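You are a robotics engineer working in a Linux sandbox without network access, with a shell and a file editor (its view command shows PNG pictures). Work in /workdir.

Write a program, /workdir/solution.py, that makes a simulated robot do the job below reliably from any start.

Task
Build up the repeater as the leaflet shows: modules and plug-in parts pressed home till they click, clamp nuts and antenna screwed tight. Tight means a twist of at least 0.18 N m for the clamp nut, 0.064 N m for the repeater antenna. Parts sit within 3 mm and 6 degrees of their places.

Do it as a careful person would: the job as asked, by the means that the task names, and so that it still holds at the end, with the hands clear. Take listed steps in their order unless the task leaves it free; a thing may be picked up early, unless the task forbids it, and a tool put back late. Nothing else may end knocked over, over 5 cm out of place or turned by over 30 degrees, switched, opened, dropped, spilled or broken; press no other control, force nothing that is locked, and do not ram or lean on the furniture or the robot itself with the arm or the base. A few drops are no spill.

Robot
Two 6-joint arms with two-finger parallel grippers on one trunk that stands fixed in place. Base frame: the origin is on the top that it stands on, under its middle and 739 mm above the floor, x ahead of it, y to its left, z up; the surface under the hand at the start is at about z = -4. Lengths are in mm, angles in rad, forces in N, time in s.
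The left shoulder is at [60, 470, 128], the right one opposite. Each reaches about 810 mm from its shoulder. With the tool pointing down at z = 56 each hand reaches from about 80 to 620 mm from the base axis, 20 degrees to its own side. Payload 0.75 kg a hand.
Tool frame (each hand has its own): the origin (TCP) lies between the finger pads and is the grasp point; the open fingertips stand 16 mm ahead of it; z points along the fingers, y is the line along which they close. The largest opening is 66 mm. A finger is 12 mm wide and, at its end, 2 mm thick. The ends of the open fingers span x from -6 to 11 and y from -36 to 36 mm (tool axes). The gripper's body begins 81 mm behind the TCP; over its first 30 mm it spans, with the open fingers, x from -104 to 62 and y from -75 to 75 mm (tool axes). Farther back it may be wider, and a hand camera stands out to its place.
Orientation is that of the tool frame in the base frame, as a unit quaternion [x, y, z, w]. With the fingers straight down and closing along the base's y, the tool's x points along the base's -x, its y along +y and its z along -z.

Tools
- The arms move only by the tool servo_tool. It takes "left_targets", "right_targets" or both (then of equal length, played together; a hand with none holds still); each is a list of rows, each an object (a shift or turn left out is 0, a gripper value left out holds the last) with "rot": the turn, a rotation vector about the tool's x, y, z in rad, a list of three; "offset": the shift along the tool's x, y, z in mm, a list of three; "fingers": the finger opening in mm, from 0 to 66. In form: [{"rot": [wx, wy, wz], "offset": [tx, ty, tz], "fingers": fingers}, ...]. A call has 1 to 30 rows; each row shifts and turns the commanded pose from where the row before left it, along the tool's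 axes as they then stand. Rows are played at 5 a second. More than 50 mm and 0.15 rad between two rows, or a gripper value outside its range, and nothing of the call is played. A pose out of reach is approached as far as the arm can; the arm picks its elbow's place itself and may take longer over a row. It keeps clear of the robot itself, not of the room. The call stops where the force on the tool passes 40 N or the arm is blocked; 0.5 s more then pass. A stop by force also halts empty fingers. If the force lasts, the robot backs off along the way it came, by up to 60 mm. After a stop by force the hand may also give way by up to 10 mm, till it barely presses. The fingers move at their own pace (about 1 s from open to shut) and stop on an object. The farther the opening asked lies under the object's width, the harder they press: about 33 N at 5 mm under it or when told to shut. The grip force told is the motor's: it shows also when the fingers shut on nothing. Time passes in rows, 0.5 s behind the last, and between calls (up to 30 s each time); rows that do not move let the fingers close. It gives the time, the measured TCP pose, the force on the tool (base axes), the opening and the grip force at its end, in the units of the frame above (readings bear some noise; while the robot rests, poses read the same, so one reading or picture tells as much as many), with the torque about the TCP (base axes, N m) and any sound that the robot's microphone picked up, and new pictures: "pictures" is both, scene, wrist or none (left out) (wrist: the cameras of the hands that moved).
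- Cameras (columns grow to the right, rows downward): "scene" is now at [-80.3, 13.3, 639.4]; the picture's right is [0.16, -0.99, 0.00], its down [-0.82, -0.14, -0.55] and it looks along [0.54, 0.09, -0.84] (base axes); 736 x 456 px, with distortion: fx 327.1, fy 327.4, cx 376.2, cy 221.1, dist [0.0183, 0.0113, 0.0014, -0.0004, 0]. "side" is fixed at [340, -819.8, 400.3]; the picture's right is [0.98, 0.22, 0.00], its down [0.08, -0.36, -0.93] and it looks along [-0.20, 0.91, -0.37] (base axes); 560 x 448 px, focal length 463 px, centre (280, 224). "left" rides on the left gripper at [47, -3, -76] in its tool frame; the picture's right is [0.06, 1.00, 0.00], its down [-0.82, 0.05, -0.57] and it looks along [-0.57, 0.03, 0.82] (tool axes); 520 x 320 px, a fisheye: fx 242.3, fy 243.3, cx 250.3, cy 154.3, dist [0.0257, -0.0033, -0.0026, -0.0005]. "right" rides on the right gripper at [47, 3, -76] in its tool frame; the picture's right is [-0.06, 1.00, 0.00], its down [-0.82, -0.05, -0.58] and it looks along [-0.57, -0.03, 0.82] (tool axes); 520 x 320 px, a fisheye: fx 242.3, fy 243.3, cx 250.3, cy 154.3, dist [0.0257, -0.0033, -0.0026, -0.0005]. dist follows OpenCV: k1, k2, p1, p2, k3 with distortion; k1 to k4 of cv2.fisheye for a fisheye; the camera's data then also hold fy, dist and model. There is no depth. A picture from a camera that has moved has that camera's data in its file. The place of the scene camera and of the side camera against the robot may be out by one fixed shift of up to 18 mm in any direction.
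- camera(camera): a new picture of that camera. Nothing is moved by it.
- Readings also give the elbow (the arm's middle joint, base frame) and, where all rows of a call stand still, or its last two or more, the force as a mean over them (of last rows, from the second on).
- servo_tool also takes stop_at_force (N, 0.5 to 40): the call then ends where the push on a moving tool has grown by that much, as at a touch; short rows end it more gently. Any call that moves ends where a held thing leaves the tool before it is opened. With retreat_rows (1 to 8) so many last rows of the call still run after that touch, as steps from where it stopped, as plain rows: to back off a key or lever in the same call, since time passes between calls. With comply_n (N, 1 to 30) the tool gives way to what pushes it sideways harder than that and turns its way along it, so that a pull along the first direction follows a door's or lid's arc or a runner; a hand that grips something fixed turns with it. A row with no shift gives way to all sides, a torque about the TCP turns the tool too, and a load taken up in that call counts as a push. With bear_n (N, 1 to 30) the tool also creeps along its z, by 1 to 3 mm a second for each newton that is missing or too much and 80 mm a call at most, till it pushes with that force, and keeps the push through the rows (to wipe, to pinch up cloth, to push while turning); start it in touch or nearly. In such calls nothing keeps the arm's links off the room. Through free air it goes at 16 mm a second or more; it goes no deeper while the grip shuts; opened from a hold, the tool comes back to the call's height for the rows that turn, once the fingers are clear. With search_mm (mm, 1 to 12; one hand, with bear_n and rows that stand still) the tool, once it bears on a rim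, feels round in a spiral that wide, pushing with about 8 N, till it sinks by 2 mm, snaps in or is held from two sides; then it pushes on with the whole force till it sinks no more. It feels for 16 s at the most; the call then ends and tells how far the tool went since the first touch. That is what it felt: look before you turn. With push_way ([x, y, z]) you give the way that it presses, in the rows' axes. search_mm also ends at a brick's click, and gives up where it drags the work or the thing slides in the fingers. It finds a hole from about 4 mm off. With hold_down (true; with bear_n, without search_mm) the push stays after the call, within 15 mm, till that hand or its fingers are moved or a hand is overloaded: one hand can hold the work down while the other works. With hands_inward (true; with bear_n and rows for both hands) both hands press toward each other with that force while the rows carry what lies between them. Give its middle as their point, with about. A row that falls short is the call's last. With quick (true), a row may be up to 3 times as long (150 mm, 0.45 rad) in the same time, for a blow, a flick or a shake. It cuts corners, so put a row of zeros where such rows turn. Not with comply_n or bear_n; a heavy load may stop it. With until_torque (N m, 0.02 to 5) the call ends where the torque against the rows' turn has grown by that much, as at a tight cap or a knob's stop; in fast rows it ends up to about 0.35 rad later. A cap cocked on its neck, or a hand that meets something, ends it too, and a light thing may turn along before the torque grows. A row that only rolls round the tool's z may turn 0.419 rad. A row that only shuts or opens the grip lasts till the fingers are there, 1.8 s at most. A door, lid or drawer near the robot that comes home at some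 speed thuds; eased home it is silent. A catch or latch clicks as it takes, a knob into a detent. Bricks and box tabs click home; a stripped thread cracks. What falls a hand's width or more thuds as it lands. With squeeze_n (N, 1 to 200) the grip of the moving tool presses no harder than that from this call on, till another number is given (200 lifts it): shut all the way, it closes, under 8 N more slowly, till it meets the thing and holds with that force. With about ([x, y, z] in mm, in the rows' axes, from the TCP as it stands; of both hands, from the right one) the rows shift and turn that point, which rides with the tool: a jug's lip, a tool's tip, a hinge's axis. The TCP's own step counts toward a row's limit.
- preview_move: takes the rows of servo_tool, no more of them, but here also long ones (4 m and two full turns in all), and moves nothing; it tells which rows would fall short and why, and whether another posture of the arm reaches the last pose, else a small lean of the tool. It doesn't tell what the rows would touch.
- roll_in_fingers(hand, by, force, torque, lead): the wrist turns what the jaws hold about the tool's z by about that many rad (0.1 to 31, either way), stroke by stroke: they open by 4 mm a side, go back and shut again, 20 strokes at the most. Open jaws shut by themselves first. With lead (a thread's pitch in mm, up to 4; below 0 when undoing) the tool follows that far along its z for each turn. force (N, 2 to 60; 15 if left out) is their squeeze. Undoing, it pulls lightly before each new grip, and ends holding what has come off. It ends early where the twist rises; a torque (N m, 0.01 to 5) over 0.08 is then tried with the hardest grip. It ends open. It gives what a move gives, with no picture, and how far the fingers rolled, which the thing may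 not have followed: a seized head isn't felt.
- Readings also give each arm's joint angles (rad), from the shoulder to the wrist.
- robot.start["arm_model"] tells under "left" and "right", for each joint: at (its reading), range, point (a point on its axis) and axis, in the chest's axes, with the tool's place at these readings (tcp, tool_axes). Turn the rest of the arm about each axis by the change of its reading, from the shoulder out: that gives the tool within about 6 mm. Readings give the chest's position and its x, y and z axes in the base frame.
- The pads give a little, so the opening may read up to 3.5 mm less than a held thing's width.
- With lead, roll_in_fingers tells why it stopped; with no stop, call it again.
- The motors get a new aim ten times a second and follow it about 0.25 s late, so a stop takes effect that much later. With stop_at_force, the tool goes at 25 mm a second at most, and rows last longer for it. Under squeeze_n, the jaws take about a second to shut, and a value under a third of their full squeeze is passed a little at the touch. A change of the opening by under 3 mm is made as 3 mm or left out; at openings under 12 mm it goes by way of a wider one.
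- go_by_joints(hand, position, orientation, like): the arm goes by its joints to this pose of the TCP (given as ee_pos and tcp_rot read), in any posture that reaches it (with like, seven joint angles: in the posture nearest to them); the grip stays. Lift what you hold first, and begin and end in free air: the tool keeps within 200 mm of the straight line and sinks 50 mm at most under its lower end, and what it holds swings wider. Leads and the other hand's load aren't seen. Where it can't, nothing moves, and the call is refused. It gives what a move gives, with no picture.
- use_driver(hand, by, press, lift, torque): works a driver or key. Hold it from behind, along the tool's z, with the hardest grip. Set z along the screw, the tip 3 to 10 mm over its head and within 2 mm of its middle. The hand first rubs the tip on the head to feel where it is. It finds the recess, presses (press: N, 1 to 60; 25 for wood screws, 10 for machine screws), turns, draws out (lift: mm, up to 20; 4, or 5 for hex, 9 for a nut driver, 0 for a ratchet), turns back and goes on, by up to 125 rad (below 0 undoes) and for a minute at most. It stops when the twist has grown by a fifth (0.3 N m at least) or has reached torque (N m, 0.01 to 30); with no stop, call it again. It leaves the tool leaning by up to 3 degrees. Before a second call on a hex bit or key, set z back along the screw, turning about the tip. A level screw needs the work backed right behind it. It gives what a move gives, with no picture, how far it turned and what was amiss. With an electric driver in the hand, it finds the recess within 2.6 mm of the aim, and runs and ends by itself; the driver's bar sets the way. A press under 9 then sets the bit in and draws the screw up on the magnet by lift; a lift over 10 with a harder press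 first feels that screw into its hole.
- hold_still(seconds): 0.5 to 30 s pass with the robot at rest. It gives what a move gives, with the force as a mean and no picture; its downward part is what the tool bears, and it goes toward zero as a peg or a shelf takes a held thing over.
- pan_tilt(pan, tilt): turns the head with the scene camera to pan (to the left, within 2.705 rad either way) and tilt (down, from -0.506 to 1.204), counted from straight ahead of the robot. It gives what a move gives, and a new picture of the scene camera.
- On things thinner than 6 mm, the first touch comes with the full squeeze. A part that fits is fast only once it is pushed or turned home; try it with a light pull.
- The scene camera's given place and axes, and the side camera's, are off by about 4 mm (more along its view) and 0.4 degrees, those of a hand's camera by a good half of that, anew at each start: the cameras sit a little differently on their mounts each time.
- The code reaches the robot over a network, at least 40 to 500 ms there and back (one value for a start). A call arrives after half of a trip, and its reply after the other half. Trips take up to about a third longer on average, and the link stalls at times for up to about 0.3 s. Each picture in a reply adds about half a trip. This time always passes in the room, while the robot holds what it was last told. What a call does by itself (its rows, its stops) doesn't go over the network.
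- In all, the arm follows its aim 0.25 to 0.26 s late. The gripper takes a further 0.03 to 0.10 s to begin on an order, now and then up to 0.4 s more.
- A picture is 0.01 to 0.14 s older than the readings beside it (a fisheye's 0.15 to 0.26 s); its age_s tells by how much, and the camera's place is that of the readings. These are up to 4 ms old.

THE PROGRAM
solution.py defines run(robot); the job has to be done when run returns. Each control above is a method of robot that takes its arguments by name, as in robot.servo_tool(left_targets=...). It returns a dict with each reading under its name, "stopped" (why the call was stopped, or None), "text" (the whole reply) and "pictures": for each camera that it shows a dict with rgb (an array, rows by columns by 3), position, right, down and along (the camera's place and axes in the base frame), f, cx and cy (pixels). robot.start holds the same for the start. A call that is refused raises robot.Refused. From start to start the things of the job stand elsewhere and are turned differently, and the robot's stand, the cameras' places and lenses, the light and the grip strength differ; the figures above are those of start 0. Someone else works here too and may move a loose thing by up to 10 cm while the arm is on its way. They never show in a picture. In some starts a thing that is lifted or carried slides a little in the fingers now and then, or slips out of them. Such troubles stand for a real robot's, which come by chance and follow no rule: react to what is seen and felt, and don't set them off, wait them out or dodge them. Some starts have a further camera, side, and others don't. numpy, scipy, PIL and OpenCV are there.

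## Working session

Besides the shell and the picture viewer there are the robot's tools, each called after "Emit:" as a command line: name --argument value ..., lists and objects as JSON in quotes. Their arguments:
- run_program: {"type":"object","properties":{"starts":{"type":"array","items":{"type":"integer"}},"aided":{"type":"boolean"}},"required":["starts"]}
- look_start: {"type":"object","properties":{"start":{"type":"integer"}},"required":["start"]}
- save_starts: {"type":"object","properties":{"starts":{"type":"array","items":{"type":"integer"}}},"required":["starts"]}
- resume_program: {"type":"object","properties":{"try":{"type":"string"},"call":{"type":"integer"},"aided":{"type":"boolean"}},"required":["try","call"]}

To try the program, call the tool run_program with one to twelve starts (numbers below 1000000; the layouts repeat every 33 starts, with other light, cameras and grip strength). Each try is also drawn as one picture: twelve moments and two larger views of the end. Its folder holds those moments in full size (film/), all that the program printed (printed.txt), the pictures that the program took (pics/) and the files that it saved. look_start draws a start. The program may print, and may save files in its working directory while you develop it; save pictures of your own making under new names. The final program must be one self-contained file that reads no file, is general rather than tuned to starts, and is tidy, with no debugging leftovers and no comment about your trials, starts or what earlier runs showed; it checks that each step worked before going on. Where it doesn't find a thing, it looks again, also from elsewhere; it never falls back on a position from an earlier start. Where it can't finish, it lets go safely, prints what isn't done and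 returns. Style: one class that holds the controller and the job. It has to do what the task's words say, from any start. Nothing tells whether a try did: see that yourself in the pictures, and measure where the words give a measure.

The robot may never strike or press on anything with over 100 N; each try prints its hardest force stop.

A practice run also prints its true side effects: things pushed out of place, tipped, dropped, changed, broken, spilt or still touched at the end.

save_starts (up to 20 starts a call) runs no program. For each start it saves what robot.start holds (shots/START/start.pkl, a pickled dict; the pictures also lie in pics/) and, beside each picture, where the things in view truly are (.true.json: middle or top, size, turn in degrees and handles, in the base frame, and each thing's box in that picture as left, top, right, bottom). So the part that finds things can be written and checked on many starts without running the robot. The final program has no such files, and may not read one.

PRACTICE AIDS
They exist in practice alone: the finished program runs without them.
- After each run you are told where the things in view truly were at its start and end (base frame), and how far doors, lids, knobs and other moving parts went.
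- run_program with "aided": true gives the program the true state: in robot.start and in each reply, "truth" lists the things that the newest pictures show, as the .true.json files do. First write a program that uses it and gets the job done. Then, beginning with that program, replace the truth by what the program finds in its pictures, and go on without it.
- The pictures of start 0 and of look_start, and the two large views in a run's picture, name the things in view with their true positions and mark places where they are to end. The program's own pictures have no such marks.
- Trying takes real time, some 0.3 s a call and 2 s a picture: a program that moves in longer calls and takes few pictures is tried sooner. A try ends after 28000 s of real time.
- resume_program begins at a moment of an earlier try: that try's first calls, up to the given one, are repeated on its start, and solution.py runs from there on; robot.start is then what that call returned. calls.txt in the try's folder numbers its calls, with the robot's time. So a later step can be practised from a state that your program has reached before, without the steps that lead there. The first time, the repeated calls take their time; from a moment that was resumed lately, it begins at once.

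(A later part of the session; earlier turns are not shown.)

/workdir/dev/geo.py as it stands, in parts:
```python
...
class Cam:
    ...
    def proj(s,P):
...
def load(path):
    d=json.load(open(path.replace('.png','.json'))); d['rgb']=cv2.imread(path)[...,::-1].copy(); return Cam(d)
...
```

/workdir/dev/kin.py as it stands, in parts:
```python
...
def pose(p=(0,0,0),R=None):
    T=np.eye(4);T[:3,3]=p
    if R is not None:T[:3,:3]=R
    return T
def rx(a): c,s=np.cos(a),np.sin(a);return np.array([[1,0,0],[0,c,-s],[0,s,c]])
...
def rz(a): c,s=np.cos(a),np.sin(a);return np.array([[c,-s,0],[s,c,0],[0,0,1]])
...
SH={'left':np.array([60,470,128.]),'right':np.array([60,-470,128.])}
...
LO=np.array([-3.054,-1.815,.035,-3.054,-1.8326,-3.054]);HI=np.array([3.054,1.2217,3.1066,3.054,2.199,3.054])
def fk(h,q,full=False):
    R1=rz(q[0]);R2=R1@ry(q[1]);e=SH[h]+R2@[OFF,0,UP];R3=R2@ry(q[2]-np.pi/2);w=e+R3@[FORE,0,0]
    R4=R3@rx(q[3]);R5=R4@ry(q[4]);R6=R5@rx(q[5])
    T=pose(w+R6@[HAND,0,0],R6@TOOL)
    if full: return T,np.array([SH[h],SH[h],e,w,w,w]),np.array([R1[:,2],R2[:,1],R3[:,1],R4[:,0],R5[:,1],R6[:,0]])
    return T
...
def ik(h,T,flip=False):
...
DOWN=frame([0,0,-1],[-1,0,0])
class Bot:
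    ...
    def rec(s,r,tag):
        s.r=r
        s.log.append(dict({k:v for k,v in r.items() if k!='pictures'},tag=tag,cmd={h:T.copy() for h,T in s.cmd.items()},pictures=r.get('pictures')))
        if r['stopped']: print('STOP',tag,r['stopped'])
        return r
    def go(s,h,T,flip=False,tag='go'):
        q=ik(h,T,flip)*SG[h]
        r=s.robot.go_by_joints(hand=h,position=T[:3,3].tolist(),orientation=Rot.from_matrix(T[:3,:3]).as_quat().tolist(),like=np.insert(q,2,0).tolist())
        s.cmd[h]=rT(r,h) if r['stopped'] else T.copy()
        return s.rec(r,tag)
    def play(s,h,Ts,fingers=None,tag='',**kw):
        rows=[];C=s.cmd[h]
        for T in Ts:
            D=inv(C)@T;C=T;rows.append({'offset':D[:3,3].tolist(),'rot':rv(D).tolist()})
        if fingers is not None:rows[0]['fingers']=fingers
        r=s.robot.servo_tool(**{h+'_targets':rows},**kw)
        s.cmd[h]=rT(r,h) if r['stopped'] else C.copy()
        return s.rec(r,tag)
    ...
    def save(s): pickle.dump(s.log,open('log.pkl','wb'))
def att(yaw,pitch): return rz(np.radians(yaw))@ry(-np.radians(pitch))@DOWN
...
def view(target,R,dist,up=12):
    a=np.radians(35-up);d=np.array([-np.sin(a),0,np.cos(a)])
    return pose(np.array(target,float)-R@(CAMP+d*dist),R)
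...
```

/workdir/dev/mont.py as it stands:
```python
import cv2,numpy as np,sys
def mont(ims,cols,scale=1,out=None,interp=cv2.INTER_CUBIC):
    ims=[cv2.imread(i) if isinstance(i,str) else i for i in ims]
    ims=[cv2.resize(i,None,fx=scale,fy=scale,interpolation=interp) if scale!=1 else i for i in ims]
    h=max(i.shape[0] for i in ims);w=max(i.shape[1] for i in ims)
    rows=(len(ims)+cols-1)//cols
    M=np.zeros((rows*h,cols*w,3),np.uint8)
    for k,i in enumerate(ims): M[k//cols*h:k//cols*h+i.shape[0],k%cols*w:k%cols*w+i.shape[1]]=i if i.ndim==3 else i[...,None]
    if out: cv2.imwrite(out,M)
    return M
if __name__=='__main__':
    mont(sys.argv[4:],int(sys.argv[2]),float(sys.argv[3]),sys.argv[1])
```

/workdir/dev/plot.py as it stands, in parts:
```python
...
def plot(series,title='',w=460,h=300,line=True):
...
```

View /workdir/v/a.png

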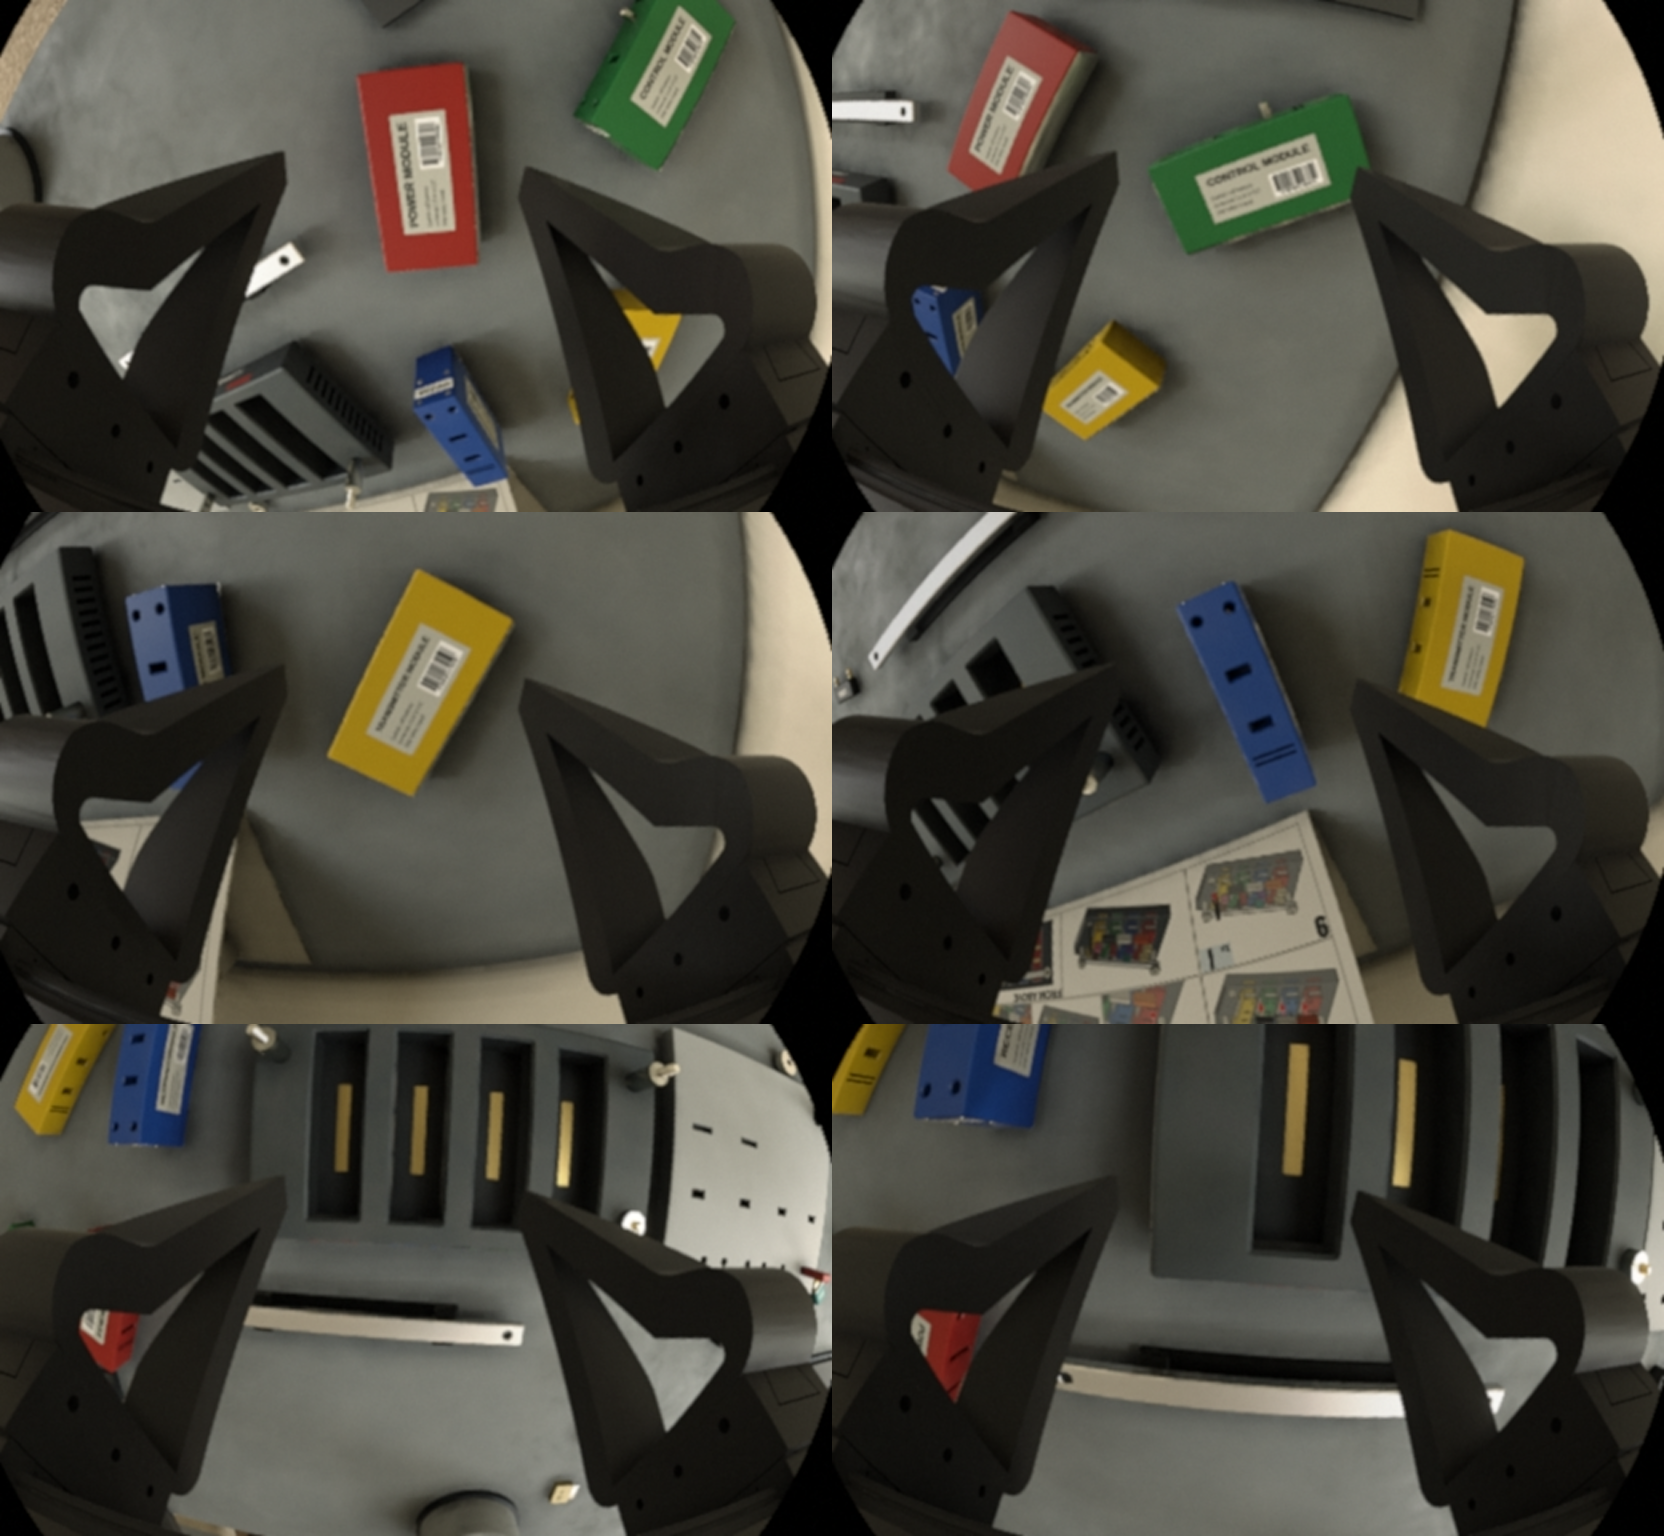

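View /workdir/v/b.png

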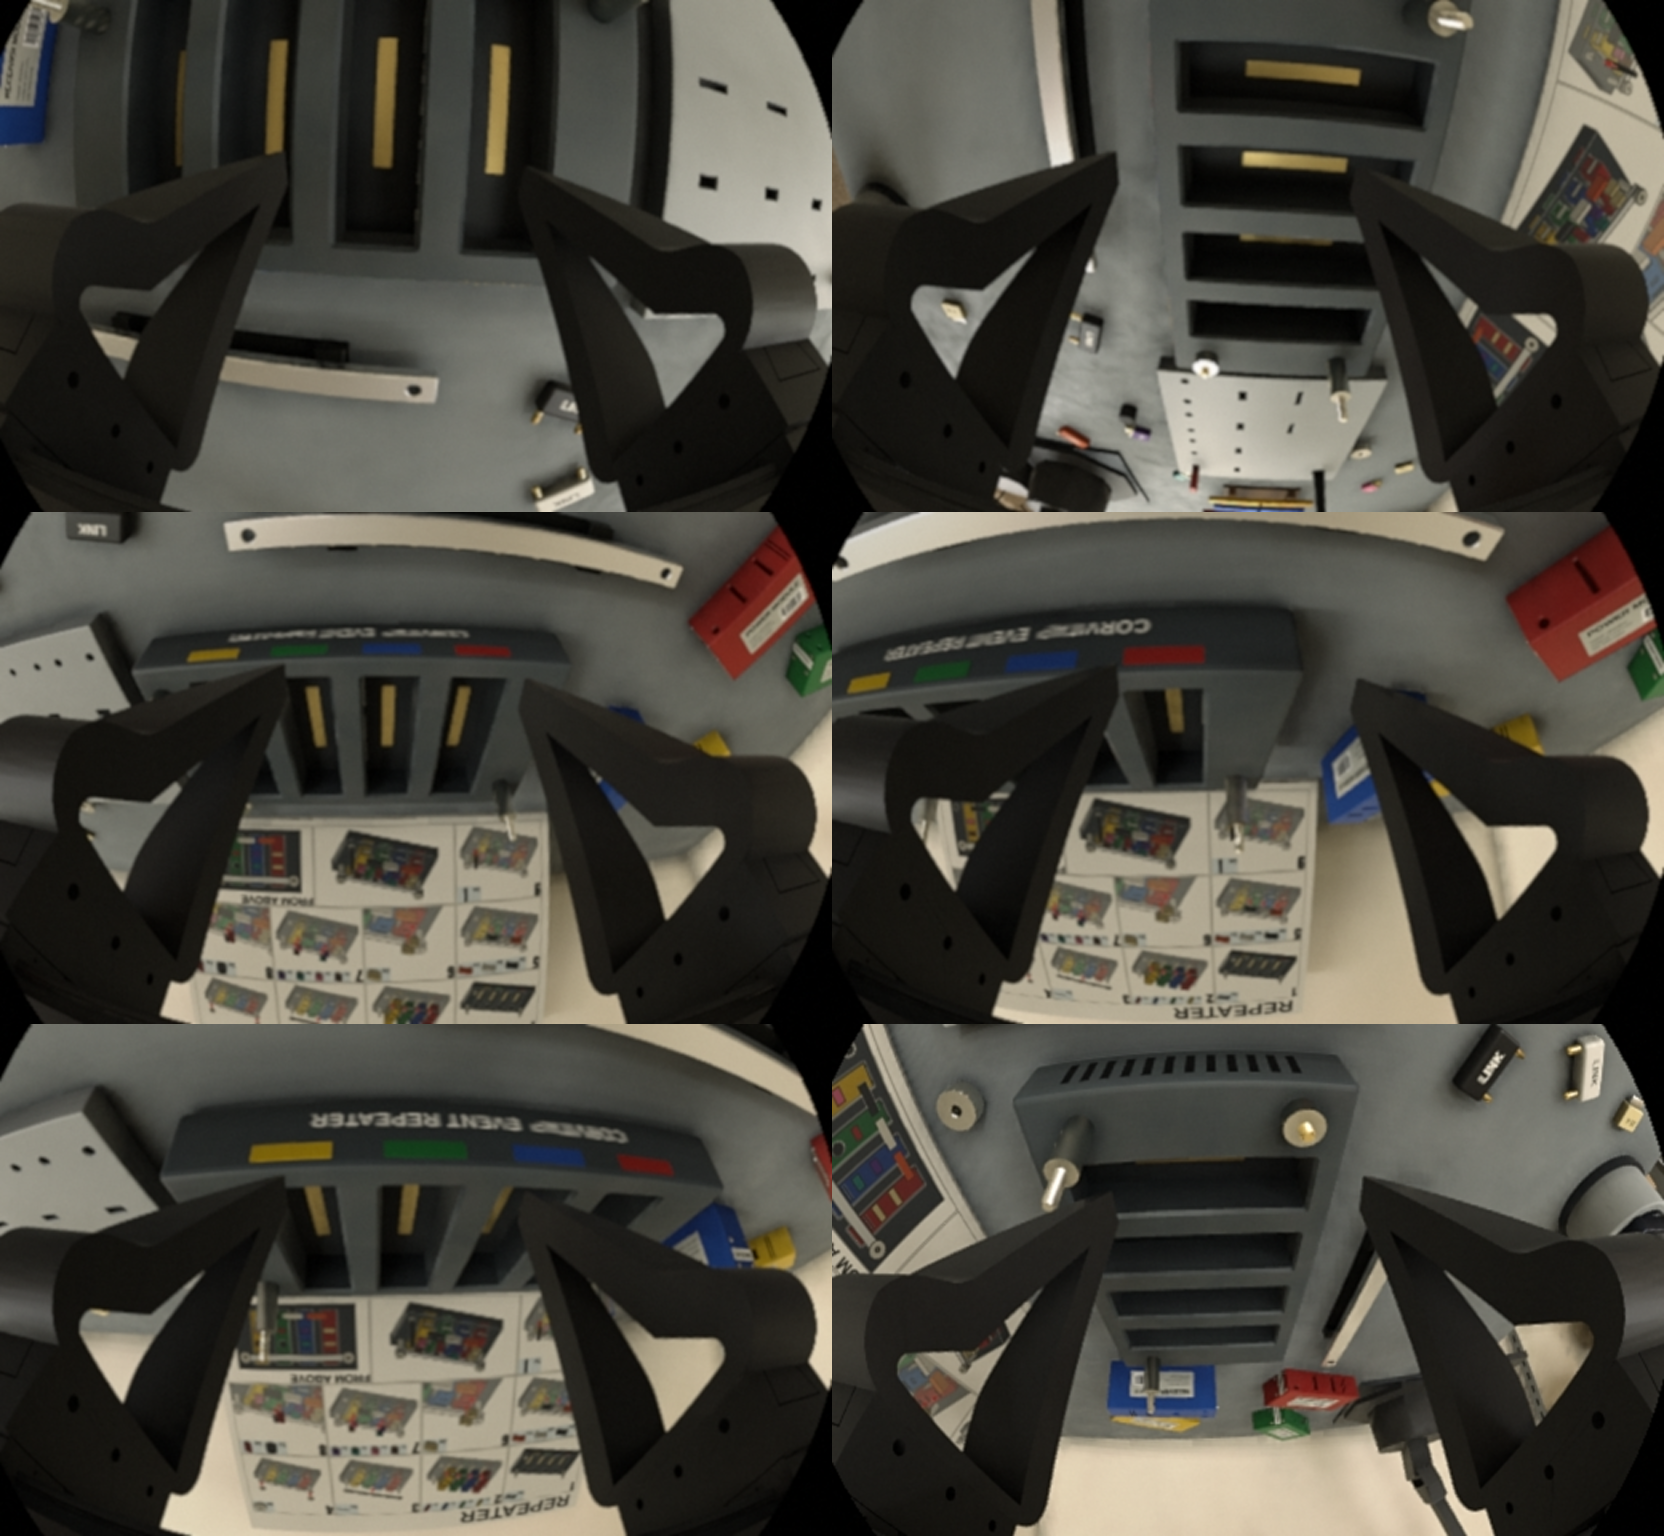

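View /workdir/v/c.png

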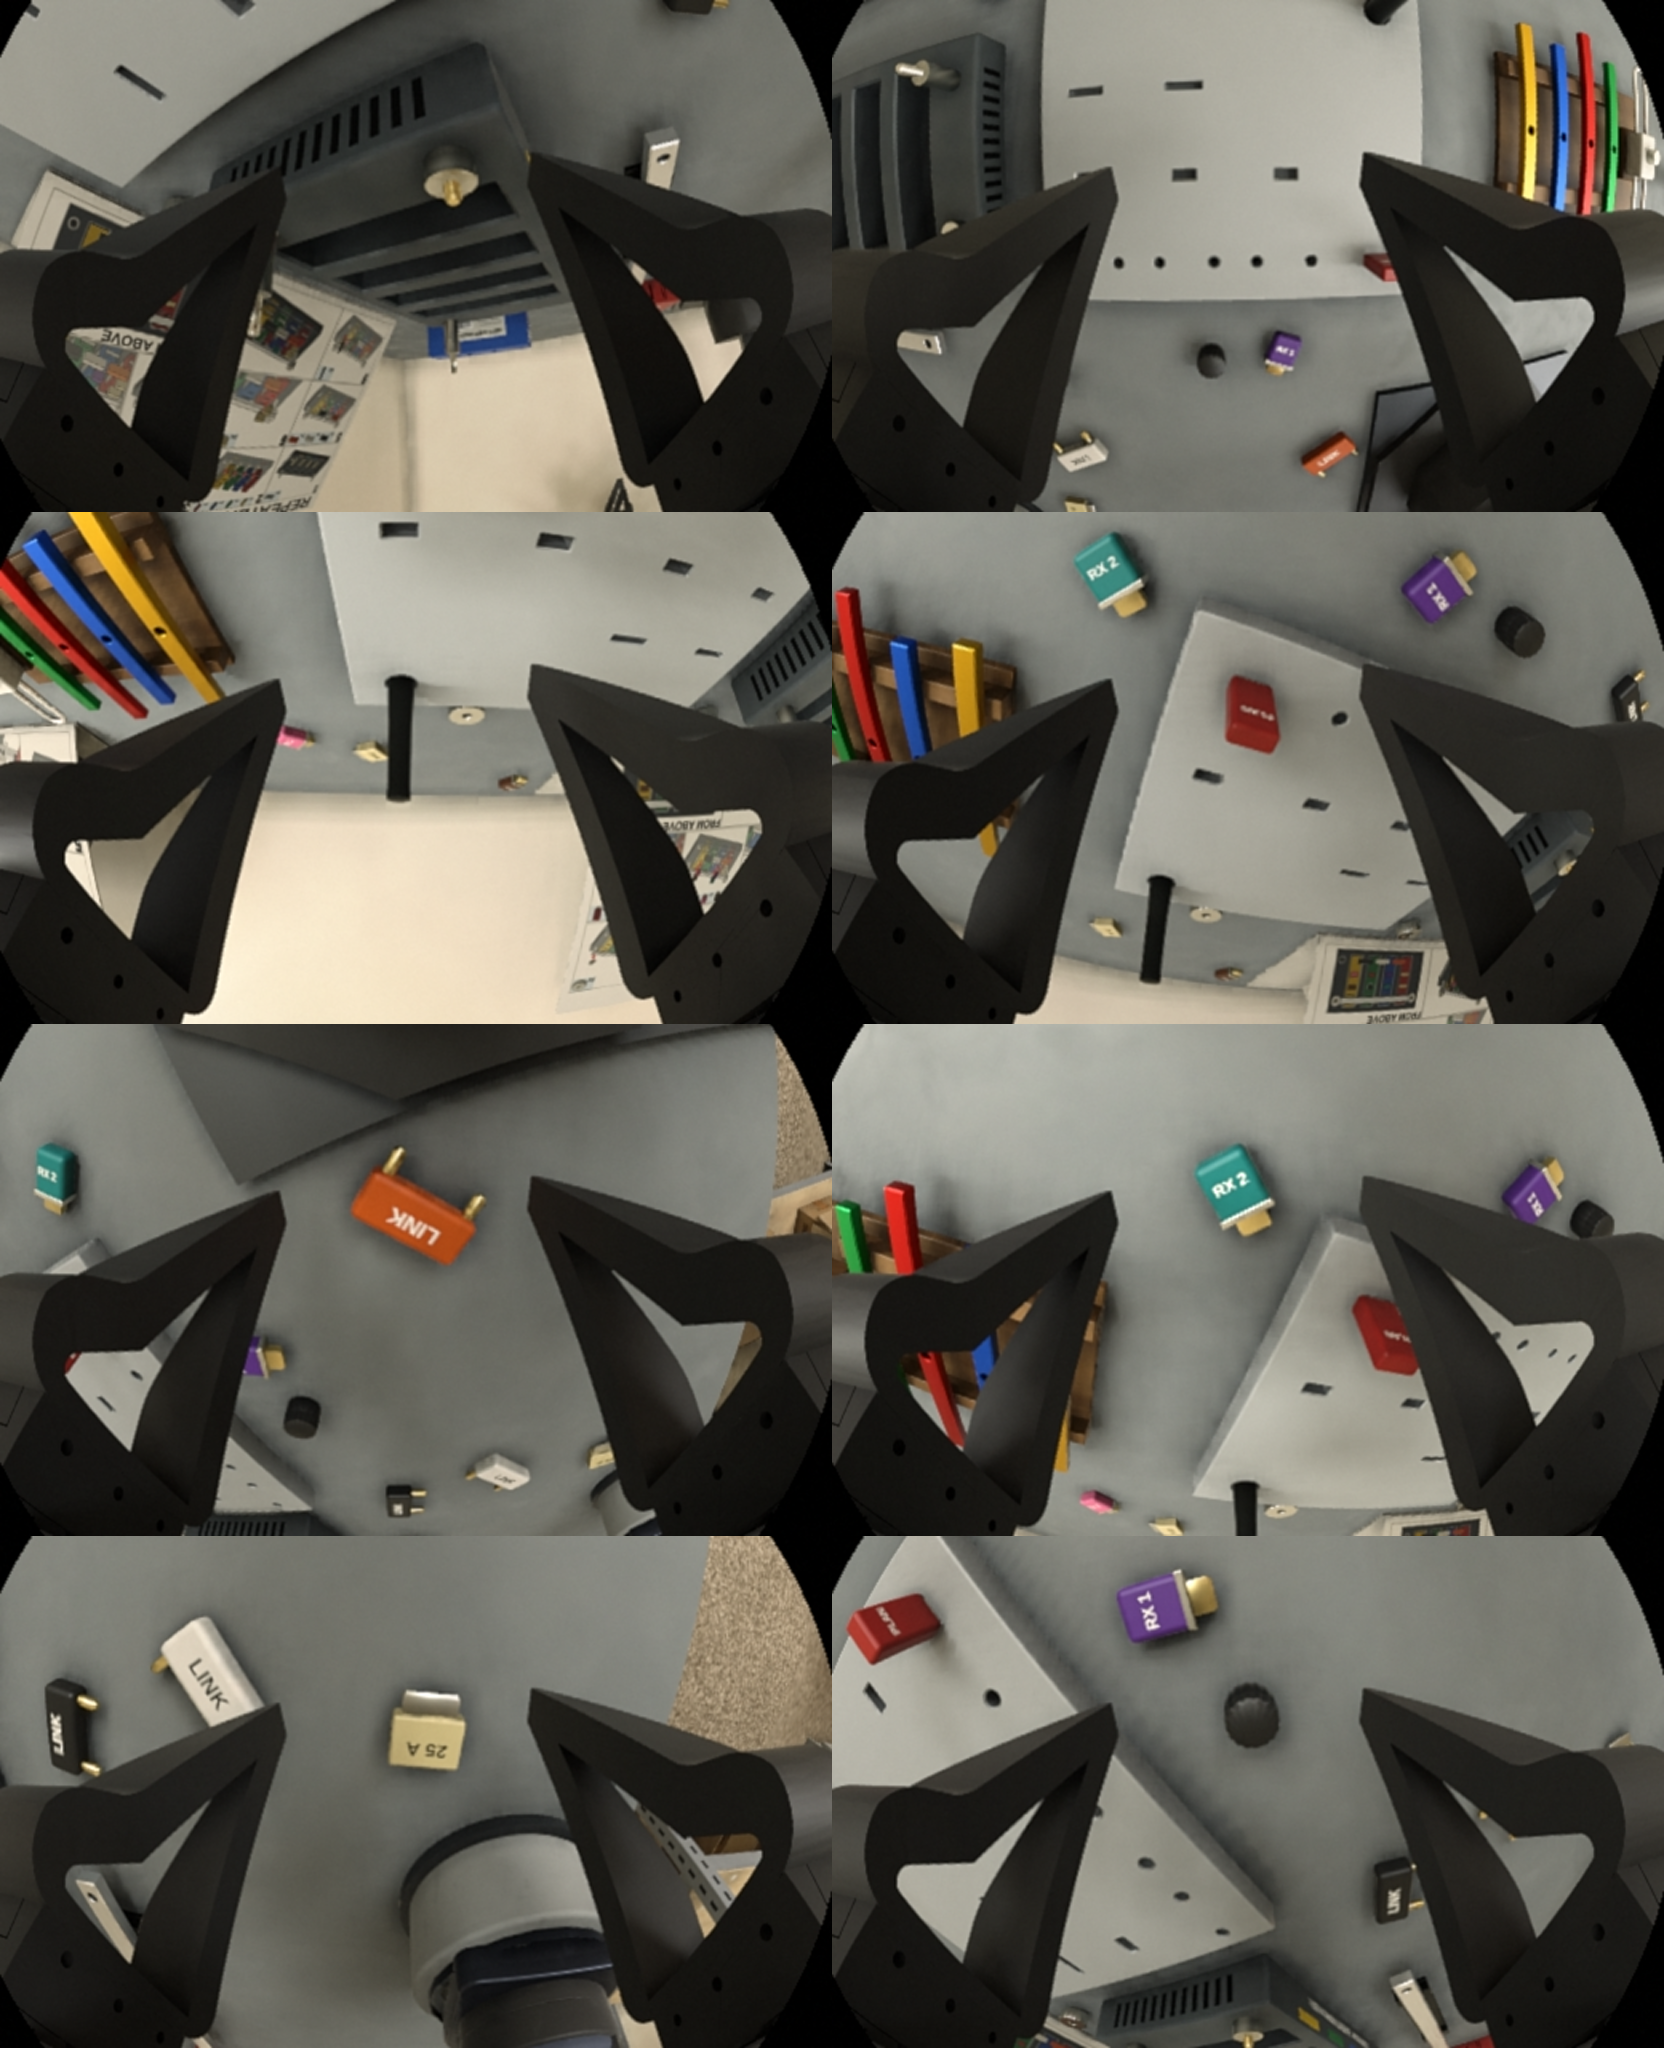

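```bash
cd /workdir
cd dev; python3 -c "
from geo import *
from kin import rz
from mont import mont
# average rectified scene pictures in the frame of the key (tray) and look at the chassis
def rect(s,zoff,x0,x1,y0,y1,sc=2):
    c=load(f'../shots/{s}/pics/000_scene.png');t=[t for t in json.load(open(f'../shots/{s}/pics/000_scene.true.json'))['things'] if t['name']=='plan key'][0]
    X,Y=np.meshgrid(np.arange(x0,x1,1/sc),np.arange(y1,y0,-1/sc))
    P=np.stack([X,Y,0*X],-1)@rz(np.radians(t['yaw'])).T+[t['centre'][0],t['centre'][1],t['centre'][2]-31+zoff]
    uv=c.proj(P).astype(np.float32)
    im=cv2.remap(c.rgb[...,::-1],uv[...,0],uv[...,1],cv2.INTER_CUBIC)
    im=np.clip(im*1.4,0,255).astype(np.uint8)
    for x in range(-600,200,50):
        for y in range(-200,300,50): cv2.drawMarker(im,(int((x-x0)*sc),int((y1-y)*sc)),(0,0,255) if x==y==0 else (0,255,255),0,5)
    return im
mont([rect(9,36,-560,80,-50,190),rect(4,36,-560,80,-50,190),rect(9,20,-560,80,-50,190)],1,1,'../v/a.png')
"
```

```text
(no output)
```

View /workdir/v/a.png

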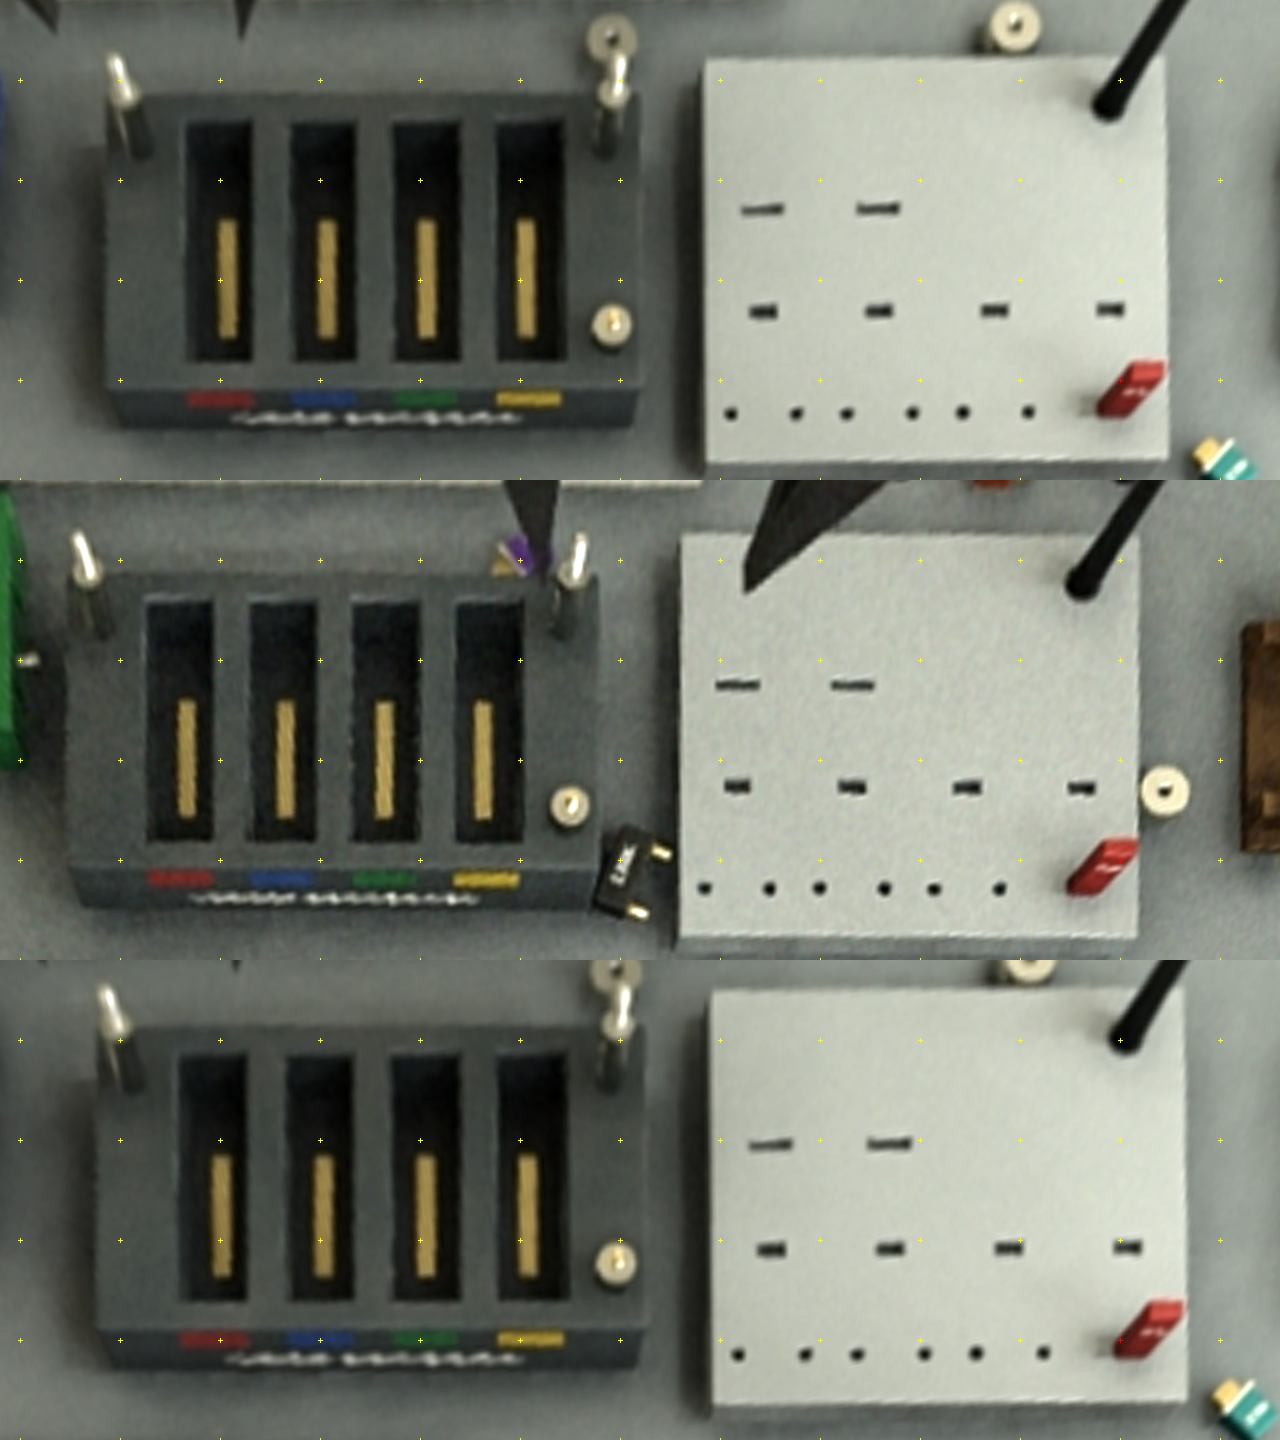

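```bash
cd /workdir/dev; cat > col.py <<'EOF'
from geo import *
import collections
np.set_printoptions(precision=2,suppress=True,linewidth=170)
D=collections.defaultdict(list);stand=[]
for s in range(40):
  for cam in ('scene','left','right'):
    c=load(f'../shots/{s}/pics/000_{cam}.png');T=json.load(open(f'../shots/{s}/pics/000_{cam}.true.json'))['things']
    im=c.rgb.astype(float)
    for t in T:
        if cam=='scene' and t['tilt']!=90 and t['name'] not in('plan key','clamp bar','squelch knob') and s<33: stand.append((s,t['name'],t['tilt'],t['foot_top_z']))
        if cam=='scene' and t['tilt']!=0 and t['name'] in('plan key','clamp bar','squelch knob') and s<33: stand.append((s,t['name'],t['tilt'],t['foot_top_z']))
        if 'box' not in t: continue
        a,b,e,f=t['box']
        if a<6 or b<6 or e>im.shape[1]-6 or f>im.shape[0]-6: continue
        ring=np.concatenate([im[b-4,a:e],im[f+4,a:e],im[b:f,a-4],im[b:f,e+4]]);g=np.median(ring,0)
        px=im[b:f,a:e].reshape(-1,3)/g*g.mean()
        sat=px.max(1)-px.min(1);m=np.median(px[sat>=np.percentile(sat,75)],0)
        if g.mean()>50: D[t['name']].append(np.r_[m/g.mean()]);D['table'].append(np.r_[g/g.mean()]);D['tl'].append([g.mean()])
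for k,v in D.items():
    v=np.array(v);print(k,len(v),*np.percentile(v,[10,50,90],axis=0))
print(stand)
EOF
python3 col.py; python3 -c "
from geo import *
from mont import mont
mont([f'../shots/{s}/pics/000_left.png' for s in range(8,28)],4,0.8,'../v/a.png')
import collections
P=collections.defaultdict(list)
for s in range(33):
    for t in json.load(open(f'../shots/{s}/pics/000_scene.true.json'))['things']:
        n=t['name'].split()[-1];P[n].append(t['centre']+[t['yaw']])
for k,v in P.items(): print(k,np.min(v,0),np.max(v,0))
for k in P:
    v=np.array(P[k]);rl=np.hypot(v[:,0]-60,v[:,1]-470);rr=np.hypot(v[:,0]-60,v[:,1]+470);r=np.sort(np.minimum(rl,rr) if k!='module' else rl).round();print(k,r[:6],r[-8:])
"
```

```text
clamp bar 40 [1.54 1.43 1.32] [1.88 1.73 1.57] [2.52 2.34 2.08]
table 976 [0.96 1.01 0.93] [1.   1.03 0.97] [1.04 1.04 1.02]
tl 976 [66.67] [97.5] [138.67]
power module 66 [1.29 0.4  0.33] [1.45 0.45 0.37] [1.82 0.63 0.56]
receiver module 55 [0.42 0.69 1.29] [0.49 0.79 1.53] [0.65 0.97 1.81]
control module 61 [0.44 0.9  0.51] [0.49 1.01 0.55] [0.61 1.27 0.68]
transmitter module 68 [1.75 1.43 0.26] [1.96 1.57 0.31] [2.39 1.88 0.42]
orange link plug 56 [1.31 0.73 0.36] [1.67 0.82 0.46] [1.99 0.94 0.54]
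white link plug 59 [1.34 1.09 0.95] [1.85 1.73 1.67] [2.32 2.15 2.08]
black link plug 66 [0.69 0.63 0.51] [0.92 0.85 0.73] [1.54 1.29 1.11]
purple channel crystal 62 [0.82 0.54 1.05] [0.96 0.66 1.14] [1.29 0.97 1.49]
teal channel crystal 57 [0.44 0.97 0.94] [0.55 1.06 1.  ] [1.05 1.36 1.24]
pink channel crystal 62 [1.58 0.92 1.12] [1.76 1.04 1.17] [2.19 1.27 1.47]
brown channel crystal 57 [0.86 0.63 0.48] [1.12 0.88 0.67] [1.49 1.27 0.99]
blade fuse 133 [1.63 1.48 1.16] [1.82 1.63 1.25] [2.2  1.96 1.47]
plan key 72 [0.83 0.33 0.29] [0.93 0.39 0.36] [1.04 0.54 0.51]
squelch knob 62 [0.29 0.29 0.26] [0.41 0.39 0.36] [0.59 0.53 0.53]
[(3, 'orange link plug', 0, [-1.0, 29.0]), (5, 'power module', 0, [-5.0, 55.0]), (6, 'receiver module', 0, [-1.0, 59.0]), (8, 'power module', 0, [-5.0, 55.0]), (9, 'receiver module', 0, [-7.0, 53.0]), (14, 'transmitter module', 0, [-6.0, 54.0]), (19, 'receiver module', 0, [-9.0, 51.0]), (25, 'receiver module', 0, [-1.0, 59.0]), (25, 'purple channel crystal', 65, [1.0, 25.0]), (28, 'squelch knob', 88, [-10.0, 18.0]), (30, 'power module', 0, [-9.0, 51.0]), (32, 'receiver module', 0, [-2.0, 58.0])]
bar [ 121.  -26.    8. -115.] [261. 216.  17. -69.]
module [  35.  113.    7. -177.] [633. 660.  29. 180.]
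plug [  35. -432.   -3. -179.] [666. 114.  14. 179.]
crystal [  26. -450.   -4. -180.] [667. 288.  13. 179.]
fuse [  44. -478.   -5. -178.] [642. 240.   4. 175.]
key [ 222. -389.   22.  -96.] [ 343. -191.   31.  -83.]
knob [ 119. -417.    0. -178.] [570.  19.  27. 178.]
bar [284. 301. 321. 340. 344. 346.] [465. 465. 466. 474. 474. 486. 494. 504.]
module [149. 154. 169. 170. 174. 179.] [461. 466. 489. 498. 506. 537. 549. 584.]
plug [136. 150. 150. 154. 165. 168.] [601. 604. 606. 614. 619. 632. 637. 645.]
crystal [153. 157. 176. 179. 185. 186.] [609. 611. 622. 625. 633. 633. 640. 649.]
fuse [155. 168. 222. 227. 244. 246.] [583. 601. 602. 602. 604. 607. 609. 622.]
key [208. 214. 226. 241. 245. 247.] [300. 308. 308. 308. 316. 320. 352. 357.]
knob [188. 203. 224. 245. 270. 280.] [491. 499. 522. 527. 560. 566. 594. 635.]/workdir/dev/col.py:16: RuntimeWarning: divide by zero encountered in divide
  px=im[b:f,a:e].reshape(-1,3)/g*g.mean()
/workdir/dev/col.py:16: RuntimeWarning: invalid value encountered in divide
  px=im[b:f,a:e].reshape(-1,3)/g*g.mean()
/workdir/dev/col.py:16: RuntimeWarning: invalid value encountered in multiply
  px=im[b:f,a:e].reshape(-1,3)/g*g.mean()
numpy/_core/fromnumeric.py:3860: RuntimeWarning: Mean of empty slice.
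  return _methods._mean(a, axis=axis, dtype=dtype,
numpy/_core/_methods.py:136: RuntimeWarning: invalid value encountered in divide
  ret = um.true_divide(
```

View /workdir/v/a.png

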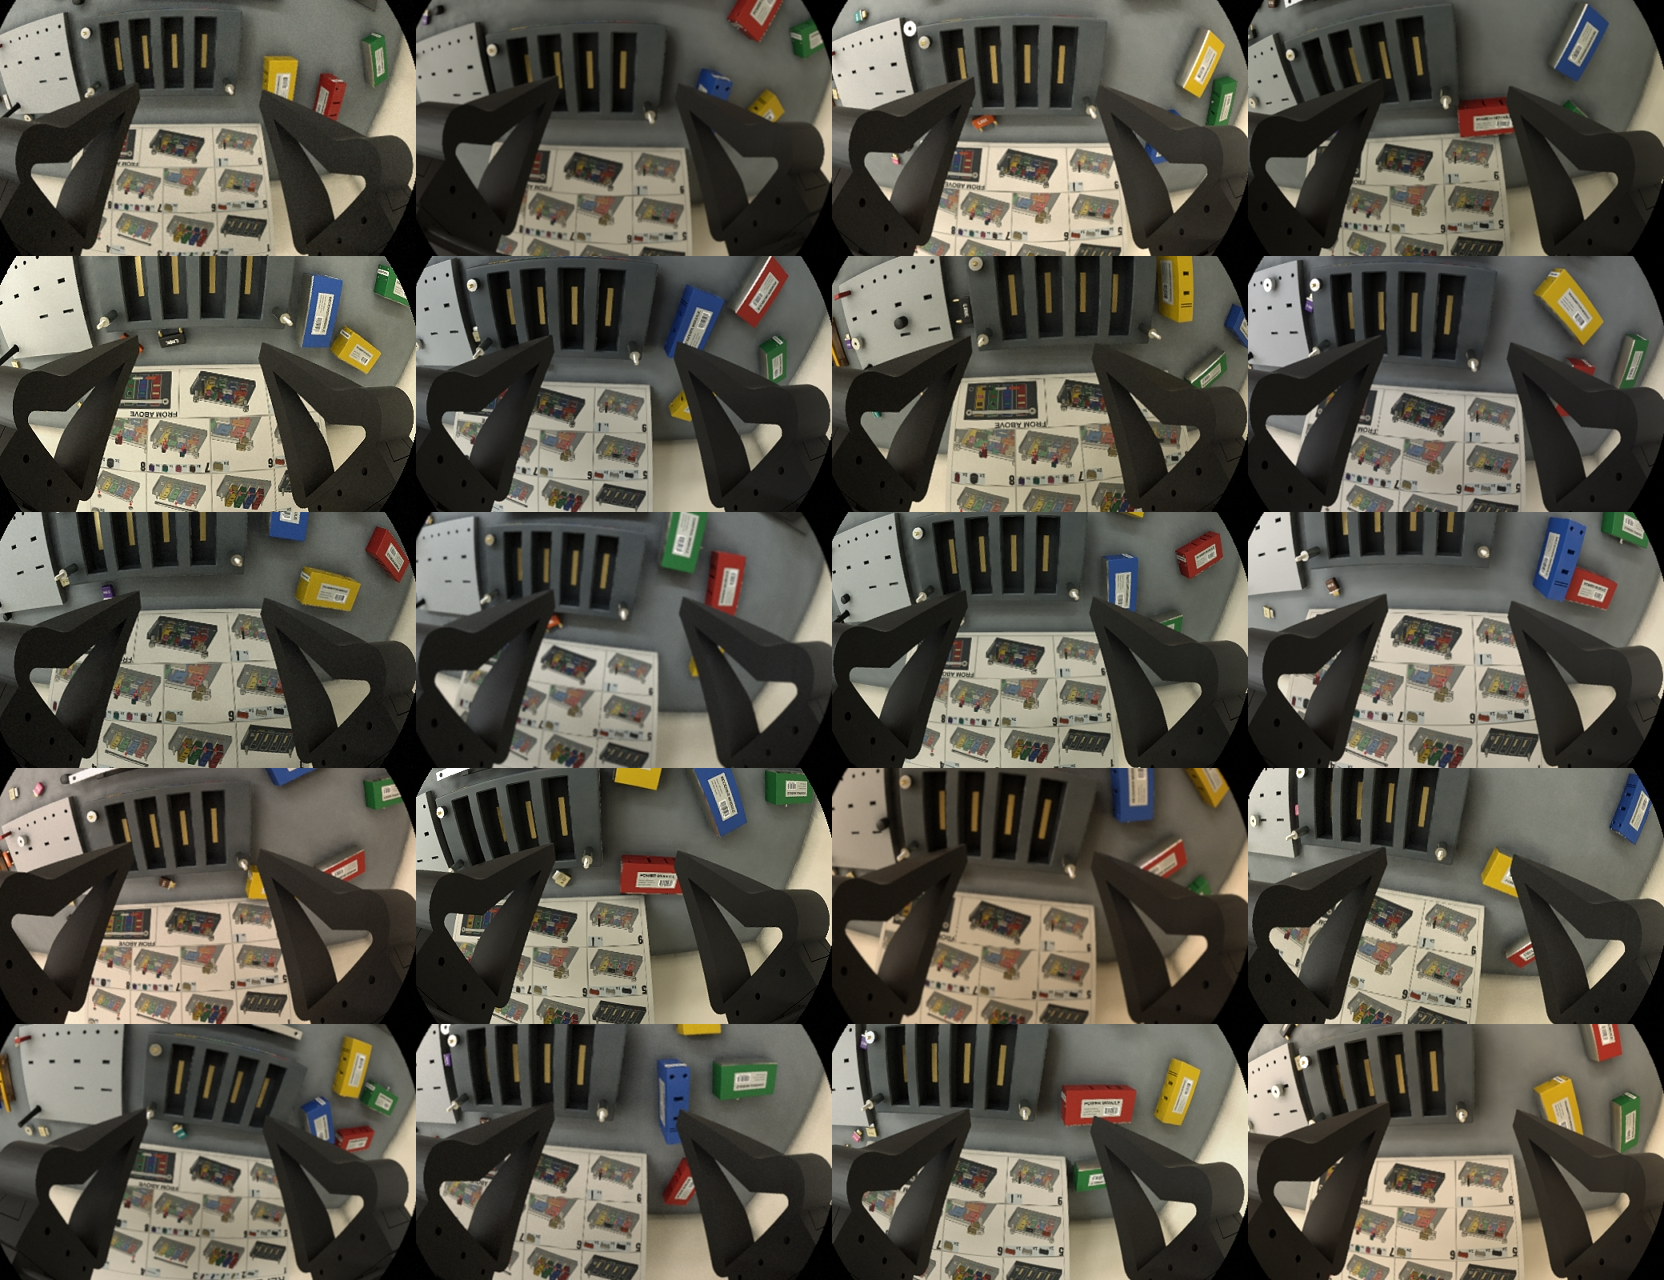

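```bash
cd /workdir && cat > solution.py <<'EOF'
import sys;sys.path.insert(0,'/workdir/dev')
from kin import *
HP=np.array([[0,36,16],[0,-36,16],[62,30,-81],[62,-30,-81],[30,75,-81],[30,-75,-81],[-30,75,-81],[-30,-75,-81],[-110,25,-96],[-110,-25,-96],[-110,0,-130],[0,0,-200.]])
def run(robot):
    b=Bot(robot);rng=np.random.default_rng(1)
    tr={t['name']:t for t in robot.start['truth']}
    K=pose(np.array(tr['plan key']['centre'])-[0,0,31],rz(np.radians(tr['plan key']['yaw'])))
    def free(h,q):
        if (q<LO+.05).any() or (q>HI-.05).any() or q[4]<.3: return False
        T=fk(h,q);W=HP@T[:3,:3].T+T[:3,3];P=(W-K[:3,3])@K[:3,:3]
        if np.hypot(W[:,0]+20,W[:,1]).min()<110 or np.hypot(*(W-SH[h]).T[:2]).min()<170: return False
        return P[:,2].min()>125 and (P[:,1]-0.68*P[:,2]).max()<140
    def path(h,q1):
        q0=ik(h,b.cmd[h]);n=int(np.ceil(max(np.abs(q1-q0).sum()/.13,np.abs(q1-q0)[:3].sum()*700/45)))+1
        return [q0+(q1-q0)*k/n for k in range(1,n+1)]
    def move(h,q1,**kw):
        Ts=[fk(h,q) for q in path(h,q1)];Ts+=Ts[-1:]*2
        while len(Ts)>30: b.play(h,Ts[:27]);Ts=Ts[27:]
        b.play(h,Ts,**kw)
    P={'left':pose([300,520,300],DOWN),'right':pose([300,-450,300],DOWN)}
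    for h in P: b.go(h,P[h])
    b.rec(robot.camera(camera='scene'),'scene')
    for h in P:
        n=0
        while n<24:
            tgt=[-370,30,30] if rng.random()<(.85 if h=='left' else .25) else [-90,70,20]
            tgt=K[:3,:3]@(tgt+rng.normal(size=3)*[30,20,0])+K[:3,3]
            R=att(rng.uniform(-180,180),rng.uniform(-60,25))@rx(rng.normal()*.15)
            q=ik(h,view(tgt,R,rng.uniform(190,330),up=14))
            if q is None or not all(free(h,x) for x in path(h,q)): continue
            move(h,q,pictures='wrist',tag='cal');n+=1
        q=ik(h,b.cmd[h]);q[1]-=.2;move(h,q);move(h,ik(h,P[h]))
    for h in P:
        q=ik(h,P[h]);q[4]-=1.0;move(h,q)
        for f in (66,45,25,0): b.play(h,[b.cmd[h]]*5,fingers=f,pictures='wrist',tag='fing')
    b.go('right',pose([300,-130,300],att(90,70)));b.play('right',[b.cmd['right']],fingers=66)
    for yaw,f in ((0,66),(-90,66),(-90,20),(90,20)):
        b.go('left',pose([300,60,190],att(yaw,0)));b.play('left',[b.cmd['left']]*4,fingers=f)
        b.play('right',[b.cmd['right']],pictures='wrist',tag='other')
    b.save()
EOF
```

```text
(no output)
```

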